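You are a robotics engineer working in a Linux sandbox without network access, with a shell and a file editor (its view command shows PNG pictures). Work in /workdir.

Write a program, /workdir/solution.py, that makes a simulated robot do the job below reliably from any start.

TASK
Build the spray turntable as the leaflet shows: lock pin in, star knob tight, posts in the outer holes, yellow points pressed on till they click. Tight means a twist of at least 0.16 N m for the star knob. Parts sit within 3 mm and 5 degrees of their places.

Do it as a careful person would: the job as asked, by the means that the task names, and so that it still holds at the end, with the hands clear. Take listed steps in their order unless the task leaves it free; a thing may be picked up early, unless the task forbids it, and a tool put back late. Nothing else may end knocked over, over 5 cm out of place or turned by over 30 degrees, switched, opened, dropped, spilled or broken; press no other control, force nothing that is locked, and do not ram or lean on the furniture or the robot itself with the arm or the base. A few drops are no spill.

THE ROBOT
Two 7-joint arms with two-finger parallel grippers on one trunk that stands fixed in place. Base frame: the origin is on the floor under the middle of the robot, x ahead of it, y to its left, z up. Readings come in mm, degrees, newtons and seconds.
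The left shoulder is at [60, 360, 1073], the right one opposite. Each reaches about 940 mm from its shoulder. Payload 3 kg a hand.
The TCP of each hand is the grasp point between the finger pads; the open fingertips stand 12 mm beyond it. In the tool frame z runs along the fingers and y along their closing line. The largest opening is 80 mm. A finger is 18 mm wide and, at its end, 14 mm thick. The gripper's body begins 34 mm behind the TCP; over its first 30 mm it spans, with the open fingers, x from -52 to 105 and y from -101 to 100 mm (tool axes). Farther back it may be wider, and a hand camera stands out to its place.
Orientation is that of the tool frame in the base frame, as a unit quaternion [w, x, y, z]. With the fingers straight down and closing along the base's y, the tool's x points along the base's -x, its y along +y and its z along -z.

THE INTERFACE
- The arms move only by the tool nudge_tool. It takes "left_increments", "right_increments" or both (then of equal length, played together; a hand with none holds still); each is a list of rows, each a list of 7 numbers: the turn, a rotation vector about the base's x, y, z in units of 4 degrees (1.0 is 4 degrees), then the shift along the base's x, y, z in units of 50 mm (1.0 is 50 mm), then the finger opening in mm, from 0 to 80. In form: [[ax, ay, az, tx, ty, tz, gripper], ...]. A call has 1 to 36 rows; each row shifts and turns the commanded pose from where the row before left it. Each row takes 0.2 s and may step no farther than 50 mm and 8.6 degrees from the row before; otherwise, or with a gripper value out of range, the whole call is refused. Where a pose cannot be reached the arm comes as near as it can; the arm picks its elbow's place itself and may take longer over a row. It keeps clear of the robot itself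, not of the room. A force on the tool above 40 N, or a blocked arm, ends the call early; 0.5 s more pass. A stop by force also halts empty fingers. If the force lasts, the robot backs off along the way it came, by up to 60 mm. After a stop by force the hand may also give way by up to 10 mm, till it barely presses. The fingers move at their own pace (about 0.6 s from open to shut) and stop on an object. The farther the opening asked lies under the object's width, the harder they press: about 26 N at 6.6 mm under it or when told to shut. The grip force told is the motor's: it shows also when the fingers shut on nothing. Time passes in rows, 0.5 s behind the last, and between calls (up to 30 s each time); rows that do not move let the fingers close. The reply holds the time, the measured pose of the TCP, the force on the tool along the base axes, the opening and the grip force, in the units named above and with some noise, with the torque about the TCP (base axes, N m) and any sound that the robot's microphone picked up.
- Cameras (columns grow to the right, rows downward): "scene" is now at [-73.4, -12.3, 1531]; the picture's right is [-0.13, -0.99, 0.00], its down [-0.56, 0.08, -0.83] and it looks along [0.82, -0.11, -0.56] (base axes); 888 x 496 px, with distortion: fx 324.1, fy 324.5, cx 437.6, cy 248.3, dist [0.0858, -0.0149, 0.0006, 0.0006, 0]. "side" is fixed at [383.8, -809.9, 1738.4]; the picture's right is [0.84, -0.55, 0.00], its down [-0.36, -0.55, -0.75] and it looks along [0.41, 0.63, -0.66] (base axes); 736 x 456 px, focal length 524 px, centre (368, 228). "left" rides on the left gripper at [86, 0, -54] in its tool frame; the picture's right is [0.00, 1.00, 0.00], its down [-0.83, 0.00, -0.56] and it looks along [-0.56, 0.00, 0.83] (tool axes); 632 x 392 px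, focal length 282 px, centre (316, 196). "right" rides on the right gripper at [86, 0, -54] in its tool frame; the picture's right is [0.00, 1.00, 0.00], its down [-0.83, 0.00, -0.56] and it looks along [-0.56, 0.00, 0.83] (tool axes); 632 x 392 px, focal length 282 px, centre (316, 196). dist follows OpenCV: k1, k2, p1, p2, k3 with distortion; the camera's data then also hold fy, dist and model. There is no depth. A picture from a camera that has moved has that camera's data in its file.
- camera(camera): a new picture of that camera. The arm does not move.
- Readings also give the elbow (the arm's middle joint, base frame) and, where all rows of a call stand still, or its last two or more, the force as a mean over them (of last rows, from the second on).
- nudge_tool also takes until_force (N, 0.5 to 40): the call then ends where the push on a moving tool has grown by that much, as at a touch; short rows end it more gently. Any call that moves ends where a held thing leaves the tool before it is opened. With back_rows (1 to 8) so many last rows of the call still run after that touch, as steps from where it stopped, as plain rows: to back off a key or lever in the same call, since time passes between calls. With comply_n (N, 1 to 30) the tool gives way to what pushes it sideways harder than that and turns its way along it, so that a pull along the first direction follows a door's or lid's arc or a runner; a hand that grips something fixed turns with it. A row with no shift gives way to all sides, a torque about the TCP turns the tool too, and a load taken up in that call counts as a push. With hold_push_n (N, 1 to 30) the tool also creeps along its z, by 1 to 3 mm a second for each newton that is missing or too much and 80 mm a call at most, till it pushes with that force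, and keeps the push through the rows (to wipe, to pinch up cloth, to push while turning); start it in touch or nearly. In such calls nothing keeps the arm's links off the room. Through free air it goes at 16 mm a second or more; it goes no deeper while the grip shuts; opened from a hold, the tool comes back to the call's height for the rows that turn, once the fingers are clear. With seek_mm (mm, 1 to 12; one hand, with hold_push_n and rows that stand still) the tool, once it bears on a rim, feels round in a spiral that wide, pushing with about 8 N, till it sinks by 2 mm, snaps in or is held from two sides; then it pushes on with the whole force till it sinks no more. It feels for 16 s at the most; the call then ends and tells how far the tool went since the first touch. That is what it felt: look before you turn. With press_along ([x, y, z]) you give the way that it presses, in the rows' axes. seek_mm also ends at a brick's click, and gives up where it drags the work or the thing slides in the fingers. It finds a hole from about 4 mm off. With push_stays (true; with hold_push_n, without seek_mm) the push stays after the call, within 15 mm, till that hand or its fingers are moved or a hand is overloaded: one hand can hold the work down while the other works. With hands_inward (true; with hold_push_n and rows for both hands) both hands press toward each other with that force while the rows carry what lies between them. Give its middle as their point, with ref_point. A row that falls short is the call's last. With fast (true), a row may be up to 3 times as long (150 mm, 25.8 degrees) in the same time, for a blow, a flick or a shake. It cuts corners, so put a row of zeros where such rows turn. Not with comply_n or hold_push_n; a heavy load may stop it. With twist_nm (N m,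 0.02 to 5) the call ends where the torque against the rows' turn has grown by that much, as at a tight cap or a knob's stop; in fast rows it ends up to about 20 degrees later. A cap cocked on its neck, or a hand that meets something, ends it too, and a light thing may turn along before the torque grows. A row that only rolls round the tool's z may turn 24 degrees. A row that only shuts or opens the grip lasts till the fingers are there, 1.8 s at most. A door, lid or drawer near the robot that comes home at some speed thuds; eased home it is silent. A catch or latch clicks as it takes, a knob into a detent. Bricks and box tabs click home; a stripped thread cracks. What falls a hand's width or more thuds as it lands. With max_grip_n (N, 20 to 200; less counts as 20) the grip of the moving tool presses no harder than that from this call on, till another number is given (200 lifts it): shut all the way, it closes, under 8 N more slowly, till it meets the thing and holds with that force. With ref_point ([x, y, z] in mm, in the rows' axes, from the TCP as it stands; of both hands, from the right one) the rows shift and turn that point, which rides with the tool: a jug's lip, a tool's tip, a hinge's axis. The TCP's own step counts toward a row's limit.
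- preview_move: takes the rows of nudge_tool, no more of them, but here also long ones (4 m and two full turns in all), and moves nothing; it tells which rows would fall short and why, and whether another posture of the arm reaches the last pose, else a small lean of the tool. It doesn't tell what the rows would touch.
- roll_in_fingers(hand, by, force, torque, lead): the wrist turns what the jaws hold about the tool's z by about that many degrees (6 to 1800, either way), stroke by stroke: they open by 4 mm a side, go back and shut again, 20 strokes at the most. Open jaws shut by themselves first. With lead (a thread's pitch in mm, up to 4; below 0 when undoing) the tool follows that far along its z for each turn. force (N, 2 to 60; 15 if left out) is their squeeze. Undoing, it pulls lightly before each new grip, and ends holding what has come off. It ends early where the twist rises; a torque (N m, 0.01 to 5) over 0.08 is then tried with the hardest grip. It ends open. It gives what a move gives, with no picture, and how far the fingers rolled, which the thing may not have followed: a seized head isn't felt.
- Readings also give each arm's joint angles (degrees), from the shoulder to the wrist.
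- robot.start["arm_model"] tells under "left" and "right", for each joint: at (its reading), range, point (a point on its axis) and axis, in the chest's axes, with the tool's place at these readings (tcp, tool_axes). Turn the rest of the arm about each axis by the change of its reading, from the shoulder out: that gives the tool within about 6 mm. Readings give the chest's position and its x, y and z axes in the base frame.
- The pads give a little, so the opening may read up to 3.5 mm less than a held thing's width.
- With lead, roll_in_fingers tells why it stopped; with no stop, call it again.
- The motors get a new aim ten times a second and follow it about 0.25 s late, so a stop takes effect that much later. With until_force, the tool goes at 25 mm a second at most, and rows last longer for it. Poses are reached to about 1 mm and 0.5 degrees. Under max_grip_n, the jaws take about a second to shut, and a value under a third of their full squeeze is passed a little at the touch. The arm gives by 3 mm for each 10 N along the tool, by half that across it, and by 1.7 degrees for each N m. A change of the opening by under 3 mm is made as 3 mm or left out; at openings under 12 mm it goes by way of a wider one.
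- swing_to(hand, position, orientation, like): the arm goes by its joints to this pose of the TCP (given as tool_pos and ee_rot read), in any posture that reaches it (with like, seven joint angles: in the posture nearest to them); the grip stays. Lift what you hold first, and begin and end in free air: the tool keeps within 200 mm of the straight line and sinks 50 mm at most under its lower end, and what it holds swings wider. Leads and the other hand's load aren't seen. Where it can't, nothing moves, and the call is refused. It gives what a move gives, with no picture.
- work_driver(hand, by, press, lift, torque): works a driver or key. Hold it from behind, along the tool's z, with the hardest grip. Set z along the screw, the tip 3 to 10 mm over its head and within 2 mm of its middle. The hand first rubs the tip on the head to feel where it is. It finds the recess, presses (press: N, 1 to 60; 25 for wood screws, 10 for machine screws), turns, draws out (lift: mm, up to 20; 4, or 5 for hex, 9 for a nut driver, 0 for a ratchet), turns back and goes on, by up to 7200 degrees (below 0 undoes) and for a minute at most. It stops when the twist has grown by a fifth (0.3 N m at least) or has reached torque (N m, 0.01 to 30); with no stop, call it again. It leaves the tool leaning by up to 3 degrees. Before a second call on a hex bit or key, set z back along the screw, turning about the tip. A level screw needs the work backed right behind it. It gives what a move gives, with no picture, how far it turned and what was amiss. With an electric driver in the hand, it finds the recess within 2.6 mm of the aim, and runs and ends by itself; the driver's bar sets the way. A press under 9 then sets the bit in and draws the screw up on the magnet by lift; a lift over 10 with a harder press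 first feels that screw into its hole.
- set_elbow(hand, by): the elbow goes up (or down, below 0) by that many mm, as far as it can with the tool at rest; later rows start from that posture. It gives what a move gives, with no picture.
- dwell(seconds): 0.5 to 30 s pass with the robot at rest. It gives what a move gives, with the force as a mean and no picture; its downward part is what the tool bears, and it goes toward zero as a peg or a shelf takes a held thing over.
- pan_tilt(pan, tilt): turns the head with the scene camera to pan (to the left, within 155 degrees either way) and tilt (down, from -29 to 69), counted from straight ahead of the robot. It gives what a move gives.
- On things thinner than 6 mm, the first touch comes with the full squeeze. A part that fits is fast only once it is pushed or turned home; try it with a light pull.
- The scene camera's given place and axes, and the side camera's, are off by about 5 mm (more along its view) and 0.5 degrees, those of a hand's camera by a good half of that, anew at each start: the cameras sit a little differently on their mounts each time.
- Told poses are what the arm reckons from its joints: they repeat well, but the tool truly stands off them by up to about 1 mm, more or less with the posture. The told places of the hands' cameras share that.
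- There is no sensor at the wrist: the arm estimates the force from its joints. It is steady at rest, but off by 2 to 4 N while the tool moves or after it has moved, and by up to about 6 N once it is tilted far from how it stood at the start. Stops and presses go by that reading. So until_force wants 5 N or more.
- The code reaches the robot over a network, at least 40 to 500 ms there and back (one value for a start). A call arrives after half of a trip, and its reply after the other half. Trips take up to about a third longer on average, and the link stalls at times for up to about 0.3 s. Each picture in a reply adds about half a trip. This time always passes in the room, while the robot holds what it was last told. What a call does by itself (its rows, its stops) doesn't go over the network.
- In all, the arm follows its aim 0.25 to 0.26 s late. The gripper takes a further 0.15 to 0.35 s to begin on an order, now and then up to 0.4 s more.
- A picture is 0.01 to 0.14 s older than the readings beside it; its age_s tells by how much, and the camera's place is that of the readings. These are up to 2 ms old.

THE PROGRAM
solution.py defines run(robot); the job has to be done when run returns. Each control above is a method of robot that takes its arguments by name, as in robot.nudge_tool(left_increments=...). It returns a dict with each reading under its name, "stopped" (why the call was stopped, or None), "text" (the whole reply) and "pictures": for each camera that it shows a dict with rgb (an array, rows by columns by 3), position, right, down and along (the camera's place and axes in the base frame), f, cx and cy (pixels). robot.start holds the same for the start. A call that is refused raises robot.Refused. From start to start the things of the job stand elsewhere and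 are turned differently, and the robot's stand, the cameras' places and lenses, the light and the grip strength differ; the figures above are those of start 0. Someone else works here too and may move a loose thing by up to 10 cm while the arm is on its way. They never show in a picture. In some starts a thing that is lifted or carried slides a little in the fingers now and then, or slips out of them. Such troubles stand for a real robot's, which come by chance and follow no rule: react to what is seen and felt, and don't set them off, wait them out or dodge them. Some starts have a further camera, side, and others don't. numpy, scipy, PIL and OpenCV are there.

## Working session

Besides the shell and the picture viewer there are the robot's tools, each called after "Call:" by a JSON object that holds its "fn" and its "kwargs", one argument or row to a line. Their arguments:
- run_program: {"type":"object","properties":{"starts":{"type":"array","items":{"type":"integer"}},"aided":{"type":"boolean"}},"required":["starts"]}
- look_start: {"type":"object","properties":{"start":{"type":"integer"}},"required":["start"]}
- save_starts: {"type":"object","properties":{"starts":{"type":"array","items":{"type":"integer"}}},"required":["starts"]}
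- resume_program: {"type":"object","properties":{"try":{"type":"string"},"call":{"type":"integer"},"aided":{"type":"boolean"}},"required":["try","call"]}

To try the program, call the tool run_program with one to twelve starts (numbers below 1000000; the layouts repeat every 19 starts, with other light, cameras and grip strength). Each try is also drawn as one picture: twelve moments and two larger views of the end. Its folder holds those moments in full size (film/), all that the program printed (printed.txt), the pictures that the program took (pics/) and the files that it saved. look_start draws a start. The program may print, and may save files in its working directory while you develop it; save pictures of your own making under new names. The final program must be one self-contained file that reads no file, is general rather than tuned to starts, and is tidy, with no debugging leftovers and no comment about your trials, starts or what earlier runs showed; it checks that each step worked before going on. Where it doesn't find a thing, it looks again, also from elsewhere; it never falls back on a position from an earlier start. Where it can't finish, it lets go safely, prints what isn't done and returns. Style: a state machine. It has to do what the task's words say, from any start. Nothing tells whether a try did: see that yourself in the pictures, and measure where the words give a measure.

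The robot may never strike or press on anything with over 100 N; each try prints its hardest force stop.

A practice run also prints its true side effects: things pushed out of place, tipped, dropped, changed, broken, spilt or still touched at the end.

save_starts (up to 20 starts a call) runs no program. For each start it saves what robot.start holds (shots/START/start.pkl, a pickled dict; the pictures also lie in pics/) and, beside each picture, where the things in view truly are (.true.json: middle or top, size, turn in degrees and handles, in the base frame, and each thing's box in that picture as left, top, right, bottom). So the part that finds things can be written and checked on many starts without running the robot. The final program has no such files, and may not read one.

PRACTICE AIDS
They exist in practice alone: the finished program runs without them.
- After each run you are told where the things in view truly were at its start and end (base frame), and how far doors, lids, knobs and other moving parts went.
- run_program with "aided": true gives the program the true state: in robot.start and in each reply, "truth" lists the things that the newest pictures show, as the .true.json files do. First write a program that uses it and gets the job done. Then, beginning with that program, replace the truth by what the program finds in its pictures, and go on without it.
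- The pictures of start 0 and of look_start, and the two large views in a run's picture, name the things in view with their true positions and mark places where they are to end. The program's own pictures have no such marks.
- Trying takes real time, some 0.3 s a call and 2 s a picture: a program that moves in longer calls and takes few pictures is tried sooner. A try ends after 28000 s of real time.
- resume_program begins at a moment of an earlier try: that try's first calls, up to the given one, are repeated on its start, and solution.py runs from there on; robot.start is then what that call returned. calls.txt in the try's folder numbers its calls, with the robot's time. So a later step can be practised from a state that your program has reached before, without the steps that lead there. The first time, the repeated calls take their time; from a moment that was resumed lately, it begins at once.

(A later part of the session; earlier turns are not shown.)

```bash
cd /workdir && cat src/40_vision.py src/45_finding.py src/50_room.py
```

```text
# ----------------------------------------------------------------------------
# Pictures, and fitting shapes to their edges
# ----------------------------------------------------------------------------

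def camera_pose(picture):
    pose = shift(*picture["position"])
    u, _, vt = np.linalg.svd(np.column_stack([picture["right"], picture["down"], picture["along"]]))
    pose[:3, :3] = u @ vt
    return pose


class View:
    """A picture with its camera; mount is the camera's true pose in its told one."""

    def __init__(self, picture, mount=None):
        rgb = np.ascontiguousarray(picture["rgb"][:, :, :3]).astype(np.float32)
        self.focal = np.array([picture["f"], picture.get("fy", picture["f"])])
        self.centre = np.array([picture["cx"], picture["cy"]]) - 0.5
        if picture.get("dist") is not None:
            lens = np.diag([*self.focal, 1.0])
            lens[:2, 2] = self.centre
            rgb = cv2.undistort(rgb, lens, np.array(picture["dist"], float))
        self.rgb = rgb
        self.tones = cv2.GaussianBlur(np.sqrt(rgb + 8), (0, 0), 0.6)
        self.size = np.array(rgb.shape[1::-1])
        self.told = camera_pose(picture)
        self.pose = self.told if mount is None else self.told @ mount
        self.blind = Shape()

    def pixels(self, in_camera):
        return self.centre + self.focal * in_camera[..., :2] / np.maximum(in_camera[..., 2:], 1.0)

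    def project(self, points):
        return self.pixels(carry(inverse(self.pose), points))

    def inside(self, pixels, border=4):
        return np.all((pixels > border) & (pixels < self.size - 1 - border), axis=-1)

    def on_level(self, pixels, z):
        pixels = np.asarray(pixels, float)
        flat = (pixels - self.centre) / self.focal
        rays = np.concatenate([flat, np.ones_like(flat[..., :1])], -1) @ self.pose[:3, :3].T
        return self.pose[:3, 3] + rays * (z - self.pose[2, 3]) / np.minimum(rays[..., 2:], -1e-3)

    def silhouette(self, shape, pose):
        mask = np.zeros(self.size[::-1], np.uint8)
        for _, _, corners in shape.solids:
            seen = carry(inverse(self.pose) @ pose, corners)
            if seen[:, 2].max() > 5:
                pixels = np.clip(self.pixels(seen), -5000, 5000)
                cv2.fillConvexPoly(mask, cv2.convexHull(np.int32(pixels * 8)), 1, shift=3)
        return mask > 0

    def edge_strength(self, pixels, normals, reach):
        """The colour gradient across each edge point, in half pixels out to the reach."""
        steps = np.arange(-reach - 1, reach + 1.01, 0.5)
        across = pixels[:, None] + steps[:, None] * normals[:, None]
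        along = normals[:, None, ::-1] * (1, -1)
        profile = sum(sample(self.tones, across + k * along) for k in (-0.8, 0, 0.8)) / 3
        slope = profile[:, 2:] - profile[:, :-2]
        grey = slope.mean(2, keepdims=True)
        return steps[1:-1], np.sqrt(grey[..., 0] ** 2 + 2.0 * ((slope - grey) ** 2).sum(2))


def sample(image, pixels):
    return cv2.remap(image, pixels.astype(np.float32), None, cv2.INTER_LINEAR, borderMode=cv2.BORDER_REPLICATE)


def visible_edges(view, shape, in_camera, screens=(), limit=700):
    """Edge points of a shape, their pixels and normals; screens are (shape, pose in the camera)."""
    eye = inverse(in_camera)[:3, 3]
    points, tangents = shape.outline(eye)
    seen = carry(in_camera, points)
    pixels = view.pixels(seen)
    along = view.pixels(seen + 0.1 * tangents @ in_camera[:3, :3].T) - pixels
    length = np.linalg.norm(along, axis=1) * seen[:, 2] / (0.1 * view.focal[0])
    keep = np.flatnonzero(view.inside(pixels) & (seen[:, 2] > 20) & (length > 0.3))
    keep = keep[::max(1, len(keep) // (2 * limit))]
    keep = keep[~shape.hides(eye, points[keep])]
    keep = keep[~view.blind.hides(np.zeros(3), seen[keep], 0.0)]
    for screen, pose in screens:
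        back = inverse(pose)
        keep = keep[~screen.hides(back[:3, 3], carry(back, seen[keep]), -0.1)]
    return points[keep], pixels[keep], unit(along[keep, ::-1] * (1, -1))


def nearest_edges(view, pixels, normals, reach):
    """How far each edge point has to go to meet an edge, and how clear that edge is (0 to 1)."""
    steps, strength = view.edge_strength(pixels, normals, reach)
    left, middle, right = strength[:, :-2], strength[:, 1:-1], strength[:, 2:]
    peaks = np.where((middle >= left) & (middle > right), middle, 0)
    best = (peaks / (peaks + 1.0) * np.exp(-(steps[1:-1] / reach) ** 2)).argmax(1)
    rows = np.arange(len(best))
    a, b, c = left[rows, best], middle[rows, best], right[rows, best]
    offset = steps[1:-1][best] + np.clip(0.25 * (c - a) / (2 * b - a - c + 1e-6), -0.25, 0.25)
    peak = peaks[rows, best]
    return offset, peak ** 2 / (peak ** 2 + 0.2 ** 2)


def fit(sights, start, spread, reaches=(6, 4, 3, 2, 2, 2)):
    """Fits values, known to lie about spread from start, to the edges in pictures.

    A sight is (view, shape, place, screens); place(values) is the shape's pose in the camera.
    Returns the values and the share of edge points that found an edge.
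    """
    start, spread = np.array(start, float), np.array(spread, float)
    values, share = start.copy(), 0.0
    for reach in reaches:
        misses, slopes, clear = [], [], []
        for view, shape, place, screens in sights:
            points, pixels, normals = visible_edges(view, shape, place(values), screens)
            if len(points) < 8:
                continue
            offset, weight = nearest_edges(view, pixels, normals, reach)
            moved = [view.pixels(carry(place(values + 0.01 * e), points)) for e in np.eye(len(values))]
            slopes.append(np.column_stack([((m - pixels) * normals).sum(1) / 0.01 for m in moved]))
            misses.append(offset)
            clear.append(weight)
        if not misses:
            return values, 0.0
        misses, slopes, clear = np.concatenate(misses), np.vstack(slopes), np.concatenate(clear)
        step = np.zeros(len(values))
        for scale in reach * np.array([1.0, 0.6, 0.4, 0.3]):
            weight = clear / (1 + ((misses - slopes @ step) / scale) ** 2) ** 2
            normal = slopes.T @ (slopes * weight[:, None]) + np.diag(spread ** -2)
            step = np.linalg.solve(normal, slopes.T @ (weight * misses) - (values - start) / spread ** 2)
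        values = values + step
        share = float(np.mean(clear * np.exp(-((misses - slopes @ step) / 0.9) ** 2)))
    return values, share


# ----------------------------------------------------------------------------
# Finding things
# ----------------------------------------------------------------------------

# Bounds on log brightness, log red/green and log blue/green, counted from the board's.
COLOURS = {
    "white": ((0.2, 9), (-0.3, -0.07), (0.1, 0.32)),
    "steel": ((-0.45, 9), (-0.25, -0.04), (0.08, 0.3)),
    "black": ((-9, -0.3), (-0.2, 0.03), (0.06, 0.32)),
    "bronze": ((-9, 9), (0.2, 9), (-9, -0.2)),
    "red": ((-9, 9), (0.42, 9), (-0.1, 9)),
    "yellow": ((-9, 9), (-0.15, 0.17), (-9, -0.42)),
    "beech": ((0.27, 9), (-0.11, 0.07), (-0.1, 0.1)),
    "walnut": ((-9, 9), (0.045, 0.36), (-0.33, 0.17)),
}
LEVEL = (3, 3, 0.01, 0.01, 0.01, 4)
FINE, WIDE = (3, 2, 2, 1.5), (8, 6, 4, 3, 2, 2)


def colours_of(view):
    logs = np.log(cv2.GaussianBlur(view.rgb, (0, 0), 0.8) + 6)
    return np.dstack([logs.mean(2), logs[..., 0] - logs[..., 1], logs[..., 2] - logs[..., 1]])


def merged(things, frame=SAME, edges=False):
    """One shape, in the frame, from (shape, pose) pairs."""
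    whole = Shape()
    for shape, pose in things:
        whole.add(shape, inverse(frame) @ pose, edges)
    return whole


def refine(views, shape, pose, spread, around=(), frame=None, reaches=WIDE, starts=((0, 0, 0, 0, 0, 0),)):
    """The pose fitted to the pictures and the share of its edges seen; spread and starts count in the frame."""
    frame = shift(*pose[:3, 3]) if frame is None else frame
    local, screen = inverse(frame) @ pose, merged(around)
    sights = []
    for view in views:
        back = inverse(view.pose)
        sights.append((view, shape, lambda v, to=back @ frame: to @ twist(v) @ local, [(screen, back)]))
    values, share = max((fit(sights, start, spread, reaches) for start in starts), key=lambda result: result[1])
    return frame @ twist(values) @ local, share


def grid(x=(0,), y=(0,), z=(0,), rx=(0,), ry=(0,), rz=(0,)):
    return list(itertools.product(x, y, z, rx, ry, rz))


def base_guesses(view):
    """Poses of the base that blue discs with a red spot suggest."""
    _, red, blue = np.moveaxis(colours_of(view), 2, 0)
    eye = view.pose[:3, 3]
    for bound in (-0.1, 0.05, 0.2, 0.35):
        mask = cv2.morphologyEx(np.uint8(blue - red > bound), cv2.MORPH_OPEN, np.ones((3, 3)))
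        for contour in cv2.findContours(mask, cv2.RETR_EXTERNAL, cv2.CHAIN_APPROX_SIMPLE)[0]:
            hull = cv2.convexHull(contour)
            if cv2.contourArea(contour) < 300:
                continue
            within = cv2.fillConvexPoly(np.zeros_like(mask), hull, 1) > 0
            redness = np.where(within, red - np.median(red[within]), 0)
            flat = view.on_level(np.argwhere(within)[:, ::-1], eye[2] - 1)
            radii = 2 * np.sqrt(np.linalg.eigvalsh(np.cov(flat[:, :2].T)))
            if redness.max() < 0.45 or radii[0] < 0.7 * radii[1]:
                continue
            middle = eye + (flat.mean(0) - eye) * BASE_RADIUS / radii[0]
            spot = np.argwhere(redness > 0.75 * redness.max()).mean(0)[::-1]
            socket = view.on_level(spot, middle[2] + 15) - middle
            if 40 < np.linalg.norm(socket[:2]) < 105 and 0 < middle[2] and np.linalg.norm(middle - eye) < 2000:
                yield shift(*(middle - UP * BASE_TOP)) @ turn(z=heading(socket) - 225)


def spot_base(view):
    """The best pose of the base in one picture and the share of its edges seen, or None."""
    fits = [refine([view], BASE.shape, guess, (20, 20, 20, 0.01, 0.01, 10), starts=grid(rz=(-8, 0, 8)))
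            for guess in base_guesses(view)]
    return max((found for found in fits if found[1] > 0.45), key=lambda found: found[1], default=None)


def calibrate(shots, base):
    """A hand camera's mount and the base's pose, from (view, opening) pairs that show the base and the fingers."""
    def in_hand(v):
        return inverse(CAMERA @ twist(v[:6]))

    fingers = [(view, fingers_shape(opening), in_hand, ()) for view, opening in shots]
    spread = [3, 3, 4, 0.01, 0.01, 0.01]
    rough = max((fit(fingers, start, spread, (10, 7, 4, 2)) for start in grid((-2.5, 2.5), (-2.5, 2.5), (-4, 4))),
                key=lambda result: result[1])[0]
    for view, _ in shots:
        view.pose = view.told @ twist(rough)
    base, _ = refine([view for view, _ in shots], BASE.shape, base, (9, 9, 9, 0.01, 0.01, 4), reaches=(14, 10) + WIDE)
    sights = [(view, BASE.shape, lambda v, told=view.told: inverse(told @ twist(v[:6])) @ nudged(base, *v[6:]), ())
              for view, _ in shots]
    values, share = fit(sights + fingers, [*rough, 0, 0, 0, 0], [2, 2, 2, 0.5, 0.5, 0.5, 3, 3, 3, 2], (4, 3) + FINE)
    return twist(values[:6]), nudged(base, *values[6:]), share


class Search:
    """Looks for parts on the board: by colour as seen from above, then by their edges."""
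    CELL = 2.0

    def __init__(self, views, bench, known):
        self.views, self.bench, self.known = views, bench, list(known)
        x, y = np.arange(BOARD_X[0] - 40, BOARD_X[1] + 40, self.CELL), np.arange(-500, 500, self.CELL)
        self.cells = np.stack(np.broadcast_arrays(x[:, None], y, 0.0), -1)
        board = Shape().box((BOARD_X[0] + 10, 120), BOARD_Y, (-1, 0))
        self.clear, self.colours = [], []
        for view in views:
            clear = ~view.silhouette(view.blind, view.pose) & ~view.silhouette(LEAFLET, bench)
            colours = colours_of(view)
            bare = view.silhouette(board, bench) & clear & ~view.silhouette(BASE.shape, bench)
            self.colours.append(colours - np.median(colours[bare if bare.any() else clear], axis=0))
            self.clear.append(clear)

    def likeness(self, colour):
        low, high = np.array(COLOURS[colour], np.float32).T
        softness = np.float32([0.15, 0.04, 0.05])
        return [np.clip(0.5 + np.minimum(c - low, high - c) / softness, 0, 1).prod(2) for c in self.colours]

    def from_above(self, images, z):
        """The mean of the pictures on a level over the board."""
        total, count = 0, 0
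        for view, clear, image in zip(self.views, self.clear, images):
            pixels = view.project(carry(self.bench, self.cells + UP * z))
            seen = sample(np.float32(clear), pixels) * view.inside(pixels, 0)
            total, count = total + sample(image, pixels) * seen, count + seen
        return np.float32(total / np.maximum(count, 1))

    def footprint(self, shape, pose):
        """A filter that answers to the shape's outline from above, round its middle."""
        half = int(np.abs(carry(pose, shape.corners())[:, :2]).max() / self.CELL) + 7
        inside = np.zeros((2 * half + 1, 2 * half + 1), np.uint8)
        for _, _, corners in shape.solids:
            points = (carry(pose, corners)[:, 1::-1] / self.CELL + half) * 8
            cv2.fillConvexPoly(inside, cv2.convexHull(np.int32(points)), 1, shift=3)
        border = cv2.dilate(inside, np.ones((11, 11))) - cv2.dilate(inside, np.ones((5, 5)))
        return np.float32(inside / inside.sum() - 0.5 * border / border.sum())

    def guesses(self, kind, images, level):
        """(pose, whether on a stand) wherever the colours suggest the part."""
        rests = [(rest, False) for rest in kind.rests[1 if kind in (PIN, POST) else 0:]]
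        rests += [(shift(z=kind.raised), True)] if kind.stand and level == 0 else []
        for rest, on_stand in rests:
            middle = carry(rest, kind.middle)
            rest = shift(-middle[0], -middle[1], level) @ rest
            z = level + (carry(rest, kind.shape.corners())[:, 2].max() - level - 8 if on_stand else middle[2])
            top = self.from_above(images, max(z, level + 2))
            upright = abs(rest[2, 2]) > 0.99
            yaws = [0] if upright and kind.is_round or kind is PLATTER else range(0, 180, 3 if kind in (LONG_ARM, SHORT_ARM) else 15)
            answers = np.array([cv2.filter2D(top, -1, self.footprint(kind.shape, turn(z=yaw) @ rest)) for yaw in yaws])
            best = answers.max(0)
            peaks = np.argwhere((best > 0.27) & (best == cv2.dilate(best, np.ones((13, 13)))))
            for i, j in sorted(peaks, key=lambda peak: -best[tuple(peak)])[:6]:
                yaw = yaws[answers[:, i, j].argmax()]
                others = range(0, 180, 10) if kind is PLATTER else (0,) if upright else (0, 180)
                for other in others:
                    yield self.bench @ shift(*self.cells[i, j]) @ turn(z=yaw + other) @ rest, on_stand

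    def score(self, kind, images, pose, on_stand):
        around = self.known + ([(kind.stand, raised(pose, -kind.raised))] if on_stand else [])
        pose, share = refine(self.views, kind.shape, pose, LEVEL, around, reaches=(6, 4, 3, 2))
        fill = []
        for view, clear, image in zip(self.views, self.clear, images):
            inside = view.silhouette(kind.shape, pose) & clear
            fill.append(image[inside & ~view.silhouette(*around[-1])] if on_stand else image[inside])
        fill = np.concatenate(fill)
        return share * min(1.0, fill.mean() / 0.55) if len(fill) > 60 else 0.0, pose, on_stand

    def find(self, kind, count, levels=(0,)):
        """Up to count (pose, whether on a stand) pairs; they count as known from then on."""
        images = self.likeness(kind.colour)
        for view, image in zip(self.views, images):
            for shape, pose in self.known:
                if shape not in (BASE.shape, PLATTER.shape) or kind.colour == "steel":
                    image[view.silhouette(shape, pose)] = 0
        scored = [self.score(kind, images, *guess) for level in levels for guess in self.guesses(kind, images, level)]
        found = []
        for score, pose, on_stand in sorted(scored, key=lambda entry: -entry[0]):
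            middle = carry(pose, kind.middle)
            apart = all(np.linalg.norm(middle - carry(other, kind.middle)) > kind.width + 3 for other, _ in found)
            DEBUG.append((kind.name, score, pose, on_stand, apart))
            if score > 0.3 and apart and len(found) < count:
                found.append((pose, on_stand))
        self.known += [(kind.shape, pose) for pose, _ in found]
        return found
DEBUG=[]
# ----------------------------------------------------------------------------
# Room to move: heights over the bench, the arms' reach, and ways between poses
# ----------------------------------------------------------------------------

BOARD_X, BOARD_Y = (-145, 215), (-430, 430)
LEAFLET = Shape().prism([(131, 0), (305, 0), (305, 314), (280, 314), (131, 60)], (-210, 210), turn(x=90))
OUT_OF_REACH = 50.0


class Room:
    """The height of the things on the bench, as a grid in the base's frame."""
    CELL = 1.5
    CORNER = np.array([-330.0, -660.0])
    COUNT = (500, 880)

    def __init__(self, bench, things):
        self.bench = bench
        x, y = (self.CORNER[i] + self.CELL * np.arange(self.COUNT[i]) for i in (0, 1))
        self.cells = np.stack(np.broadcast_arrays(x[:, None], y, 0.0), -1)
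        off_board = np.maximum(np.abs(y) - BOARD_Y[1] - 15, x[:, None] - BOARD_X[1] - 15)
        self.heights = np.where(off_board > 80, 160, np.maximum(0.4 * off_board, 0)).astype(np.float32)
        self.heights[x < BOARD_X[0] - 30] = 0
        for shape, pose in things:
            for solid in Shape().add(shape, inverse(bench) @ pose, edges=False).solids:
                self._stack(*solid)

    def _stack(self, normals, offsets, corners):
        low = np.maximum((corners.min(0)[:2] - self.CORNER) // self.CELL, 0).astype(int)
        high = np.maximum((corners.max(0)[:2] - self.CORNER) // self.CELL + 2, 0).astype(int)
        patch = np.s_[low[0]:high[0], low[1]:high[1]]
        feet = self.cells[patch]
        tops = spans(normals, offsets, feet.reshape(-1, 3), 2)[1]
        self.heights[patch] = np.fmax(self.heights[patch], tops.reshape(feet.shape[:2]))

    def lift(self, poses, points):
        """How far each pose has to rise for the points to be clear; below 0 where they are."""
        local = (inverse(self.bench) @ np.reshape(poses, (-1, 4, 4))).astype(np.float32)
        places = local[:, :3, :3] @ points.T.astype(np.float32) + local[:, :3, 3:]
        i, j = (np.clip(((places[:, k] - self.CORNER[k]) / self.CELL + 0.5).astype(int), 0, self.COUNT[k] - 1)
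                for k in (0, 1))
        return (self.heights[i, j] - places[:, 2]).max(1)


class Reach:
    """How hard it is for an arm to hold its tool at poses, from a model of its wrist."""
    TOOL_LENGTH, WRIST_OFFSET = 207.0, 88.0

    def __init__(self, model, chest):
        self.shoulder = chest + model["point"][0]
        self.roll_range = model["range"][6]
        self.roll_sense = math.copysign(1, np.dot(model["axis"][6], model["tool_axes"][2]))

    def roll(self, poses):
        """The last joint's angle, and the place of the wrist."""
        poses = np.reshape(poses, (-1, 4, 4))
        x, z = poses[:, :3, 0], poses[:, :3, 2]
        flange = poses[:, :3, 3] - self.TOOL_LENGTH * z
        back = self.shoulder - flange
        back = unit(back - z * (back * z).sum(1, keepdims=True))
        angle = self.roll_sense * np.degrees(np.arctan2((np.cross(back, x) * z).sum(1), (back * x).sum(1)))
        middle = np.mean(self.roll_range)
        return wrap(angle - middle) + middle, flange + self.WRIST_OFFSET * back

    def strain(self, poses, level):
        poses = np.reshape(poses, (-1, 4, 4))
        roll, wrist = self.roll(poses)
        stretch = np.linalg.norm(wrist - self.shoulder, axis=1)
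        spare = np.minimum(roll - self.roll_range[0], self.roll_range[1] - roll)
        lean = np.degrees(np.arccos(np.clip(-poses[:, 2, 2], -1, 1)))
        beyond = np.max([stretch - 708, 235 - stretch, 14 - spare, lean - 56, level + 110 - wrist[:, 2]], axis=0)
        cost = (np.maximum(stretch - 660, 0) / 30) ** 2 + (np.maximum(310 - stretch, 0) / 40) ** 2
        cost += (np.maximum(50 - spare, 0) / 30) ** 2 + (roll / 200) ** 2 + (lean / 20) ** 2 + lean / 40
        return cost + (beyond > 0) * (OUT_OF_REACH + beyond)


def leaning(yaw, lean):
    """The tool turned by yaw and then leant by a level rotation vector."""
    return turn(lean[0], lean[1]) @ turn(z=yaw) @ DOWN


def yaw_and_lean(tool):
    axis = np.cross(-UP, tool[:3, 2])
    lean = unit(axis) * math.degrees(math.atan2(np.linalg.norm(axis), -tool[2, 2]))
    return yaw_of(turn(*-lean) @ tool @ DOWN), lean


def route(room, reach, start, end, points):
    """Poses that lead from above start to above end, with the points clear of the room."""
    (yaw, lean), (end_yaw, end_lean) = yaw_and_lean(start), yaw_and_lean(end)
    a, b = start[:3, 3], end[:3, 3]
    inward = unit((reach.shoulder - (a + b) / 2) * (1, 1, 0))
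    short_way = wrap(end_yaw - yaw)
    options = []
    for swing, bow in itertools.product((short_way, short_way - math.copysign(360, short_way)), (0, 70, 150, -70)):
        length = max(np.linalg.norm(b - a) + 2 * abs(bow), 3 * abs(swing), 3 * np.linalg.norm(end_lean - lean))
        t = np.linspace(0, 1, int(length / 12) + 2)
        poses = np.array([leaning(yaw + s * swing, lean + s * (end_lean - lean)) for s in t])
        poses[:, :3, 3] = a + t[:, None] * (b - a) + np.sin(math.pi * t)[:, None] * bow * inward
        z = poses[:, 2, 3] + np.maximum(room.lift(poses, points), 0)
        z = (z - 0.8 * length * np.abs(t - t[:, None])).max(1)
        poses[:, 2, 3] = np.minimum(np.maximum.accumulate(z), np.maximum.accumulate(z[::-1])[::-1])
        cost = reach.strain(poses, room.bench[2, 3]).max() + length / 200 + z.max() / 60
        options.append((cost, poses))
    return min(options, key=lambda option: option[0])[1]


def viewpoints(reach, room, target, yaw, distance):
    """The easiest pose from which the hand's camera sees a point past the fingers, and its cost."""
    out = heading(target - reach.shoulder)
    poses, costs = [], []
    for swing, lean, farther in itertools.product((0, 25, -25, 50, -50), range(-20, 41, 10), (0, 40, 80)):
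        tool = leaning(yaw + swing, lean * toward(out - 90))
        seen = carry(CAMERA, (distance + farther) * unit([0, -0.15, 1]))
        tool[:3, 3] = target - tool[:3, :3] @ seen
        poses.append(tool)
        costs.append(abs(swing) / 20 + farther / 40)
    costs = np.array(costs) + reach.strain(poses, room.bench[2, 3])
    low = np.array(poses)[:, 2, 3] < room.bench[2, 3] + 150
    costs += OUT_OF_REACH * (low | (room.lift(poses, hand_points(80, 20, 20)) > 0))
    return poses[costs.argmin()], costs.min()
```

```bash
cd /workdir && cat src/55_plan.py src/60_arm.py
```

```text
# ----------------------------------------------------------------------------
# Choosing a grasp that suits both where a part lies and where it has to go
# ----------------------------------------------------------------------------

OPEN_BY, LET_GO_BY = 14, 9
LOOK_FROM = 45.0
STROKE = 60


@dataclass
class Move:
    """The tool stands at grip in the part's frame; the part goes from source to goal."""
    cost: float
    arm: "Arm"
    grip: np.ndarray
    source: np.ndarray
    goal: np.ndarray


@functools.lru_cache(maxsize=None)
def grips_of(kind):
    """Poses of the tool in the part's frame, each with what it costs in firmness."""
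    hand = hand_points(min(80, kind.width + LET_GO_BY), 0.5, 3)
    grips = []
    for (cost, hold), tilt, back in itertools.product(kind.holds, range(-70, 71, 10), (0, 3)):
        grip = hold @ turn(y=tilt) @ DOWN @ shift(z=-back)
        if not kind.shape.meets(carry(grip, hand)):
            grips.append((cost + back / 2 + abs(tilt) / 100, grip))
    return sorted(grips, key=lambda grip: grip[0])


def stand_costs(room, reach, tools, opening, rise):
    """What it costs to have the open hand at each of these poses, and to rise from there."""
    level = room.bench[2, 3]
    costs = np.maximum(reach.strain(tools, level), reach.strain(raised(tools, rise), level))
    costs += OUT_OF_REACH * (np.abs(tools[:, 2, 1]) > 0.4)
    for finger_margin, body_margin, penalty in ((0.5, 2.5, OUT_OF_REACH), (1.5, 5, 1.2), (3, 10, 0.5)):
        open_to = np.flatnonzero(costs < OUT_OF_REACH)
        points = hand_points(min(80, opening), finger_margin, body_margin)
        costs[open_to] += penalty * (room.lift(tools[open_to], points) > 0)
    return costs


def best_source(room, reach, kind, pose, grip):
    poses = pose @ np.array(kind.spins)
    costs = stand_costs(room, reach, poses @ grip, kind.width + OPEN_BY, LOOK_FROM)
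    return costs.min(), poses[costs.argmin()]


def best_goal(room, reach, kind, place, grip, mounting):
    """The best of the part's like poses at a place; a seat may be missed by as much as the part may drop."""
    options = []
    for drop in np.linspace(0, kind.drop, 10) if mounting and kind.drop else (0,):
        poses = raised(place, drop) @ np.array(kind.spins)
        rise = kind.lead + 10 - drop if mounting else 20
        strokes = (0, -STROKE / 2, -STROKE) if mounting and kind is KNOB else (0,)
        costs = np.max([stand_costs(room, reach, poses @ turn(z=stroke) @ grip, kind.width + LET_GO_BY, rise)
                        for stroke in strokes], axis=0)
        options.append((costs.min() + 2 * drop / max(kind.drop, 1), poses[costs.argmin()]))
    return min(options, key=lambda option: option[0])


def best_move(arms, room, kind, pose, place, mounting):
    """The cheapest way to bring a part from a pose to a place in one grasp; its arm is None if there is none."""
    best = Move(OUT_OF_REACH, None, None, None, None)
    for arm, (cost, grip) in itertools.product(arms, grips_of(kind)):
        cost += arm.fee
        if cost < best.cost:
            taking, source = best_source(room, arm.reach, kind, pose, grip)
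            if cost + taking < best.cost:
                placing, goal = best_goal(room, arm.reach, kind, place, grip, mounting)
                if cost + taking + placing < best.cost:
                    best = Move(cost + taking + placing, arm, grip, source, goal)
    return best


def free_places(room, kind, near):
    """Poses in which a part could lie on bare spots of the board."""
    spots = [room.bench @ shift(x, y) for x in (-90, -30, 30, 80) for y in (-330, -240, -160, 160, 240, 330)]
    reach = np.abs(kind.shape.corners() - kind.middle)[:, 1:].max() + 32
    pad = np.array([(x, y, 1) for x in np.arange(-reach, reach, 5) for y in np.arange(-reach, reach, 5)])
    bare = [spot for spot, lift in zip(spots, room.lift(spots, pad)) if lift < 0]
    for spot, rest in itertools.product(sorted(bare, key=lambda spot: gap(spot, near))[:3], kind.rests):
        upright = abs(rest[2, 2]) > 0.99
        if upright and kind is POST or upright and kind is PIN and rest[2, 2] > 0:
            continue
        for yaw in (0,) if upright and kind.is_round else range(0, 360, 90):
            place = spot @ turn(z=yaw) @ rest
            if room.lift(raised(place, 7), kind.shape.skin(6, 6))[0] < 0.5:
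                yield place


def best_detour(arms, room, kind, pose, seat):
    """The first of two moves that bring a part to its seat by way of the board."""
    best, lowest = Move(OUT_OF_REACH, None, None, None, None), 2 * OUT_OF_REACH
    for place in free_places(room, kind, pose):
        first = best_move(arms, room, kind, pose, place, False)
        if first.arm and first.cost < lowest:
            second = best_move(arms, room, kind, place, seat, True)
            if second.arm and first.cost + second.cost < lowest:
                best, lowest = first, first.cost + second.cost
    return best
# ----------------------------------------------------------------------------
# An arm
# ----------------------------------------------------------------------------

class Trouble(Exception):
    """Something did not work; the text says what was seen or felt."""


def between(start, end, step, degrees=8.0):
    """The poses after start on the straight way to end."""
    length, angle = np.linalg.norm(end[:3, 3] - start[:3, 3]), np.linalg.norm(rotation_between(start, end))
    count = math.ceil(max(length / step, angle / degrees, 1e-6))
    return [blend(start, end, (i + 1) / count) for i in range(count)]


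class Arm:
    def __init__(self, robot, name):
        self.robot, self.name, self.readings = robot, name, robot.start
        self.reach = Reach(robot.start["arm_model"][name], np.array(robot.start["chest position"], float))
        self.aim = self.tool
        self.opening = min(80.0, self.width)
        self.mount = None
        self.fee = 2.0
        self.load = 0.0

    def reading(self, key):
        return np.array(self.readings[f"{self.name}_{key}"], float)

    @property
    def tool(self):
        pose = shift(*self.reading("tool_pos"))
        pose[:3, :3] = Rotation.from_quat(np.roll(self.reading("ee_rot"), -1)).as_matrix()
        return pose

    @property
    def width(self):
        return float(self.reading("width"))

    def heard(self, sound):
        return any(line.startswith("heard") and sound in line for line in self.readings["text"].splitlines())

    def play(self, poses, still=0, **options):
        """Runs through the poses; returns why it stopped early, or None. Unasked stops are trouble."""
        rows = []
        for pose in list(poses) + [None] * still:
            pose = self.aim if pose is None else pose
            steps = [*rotation_between(self.aim, pose) / 4, *(pose[:3, 3] - self.aim[:3, 3]) / 50, self.opening]
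            rows.append([float(step) for step in steps])
            self.aim = pose
        for first in range(0, len(rows), 36):
            self.readings = self.robot.nudge_tool(**{f"{self.name}_increments": rows[first:first + 36]}, **options)
            stop = self.readings["stopped"]
            if stop or "hold_push_n" in options:
                self.aim = self.tool
            if self.load and self.width < self.load - 6:
                raise Trouble("the part has left the fingers")
            if stop and not options:
                raise Trouble(stop)
            if stop:
                return stop
        return None

    def glide(self, pose, step=15.0, still=0, **options):
        return self.play(between(self.aim, pose, step), still, **options)

    def settle(self, pose, tolerance=0.35):
        """Goes to a pose and takes out what the arm lags behind it."""
        self.glide(pose, still=1)
        for _ in range(4):
            miss, angle = pose[:3, 3] - self.tool[:3, 3], rotation_between(self.tool, pose)
            if np.linalg.norm(miss * (1, 1, 0.6)) < tolerance and np.linalg.norm(angle) < 0.6:
                return
            if np.linalg.norm(miss) > 20 or np.linalg.norm(angle) > 7:
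                break
            self.aim = blend(pose, self.tool, 0.6 if np.linalg.norm(miss) < 3 else 1.0)
            self.play([pose], still=1)
        if np.linalg.norm(pose[:3, 3] - self.tool[:3, 3]) > 2:
            self.aim = self.tool
            raise Trouble(f"the {self.name} arm did not reach its pose")

    def travel(self, room, end, opening=None, cargo=np.zeros((0, 3))):
        """Rises, and crosses to the lowest clear pose at or above the end, which it returns."""
        openings = {round(self.width / 4) * 4, round((opening or self.width) / 4) * 4}
        points = np.vstack([hand_points(width, 8, 10) for width in openings] + [cargo])
        way = route(room, self.reach, self.aim, end, points)
        self.glide(way[0], 12.0)
        self.opening = self.opening if opening is None else opening
        way = list(way[:-1:2]) + [way[-1]]
        self.play([pose for a, b in zip(way, way[1:]) for pose in between(a, b, 36.0, 8.4)], still=1)
        return way[-1]

    def open(self, opening):
        self.opening, self.load = min(80.0, opening), 0.0
        self.play([], still=3)

    def shut(self, expected):
        """Grips; it is trouble if the fingers stop far from the expected width."""
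        self.opening = 0.0
        self.play([], still=4)
        if not expected - 4 < self.width < expected + 2.5:
            raise Trouble(f"the fingers stopped at {self.width:.1f} mm, not at {expected:.0f}")
        self.load = self.width

    def look(self):
        view = View(self.robot.camera(camera=self.name)["pictures"][self.name], self.mount)
        view.tool = view.told @ inverse(CAMERA)
        view.blind.add(fingers_shape(self.width - 1, tips=10), inverse(view.pose) @ view.tool, edges=False)
        return view
```

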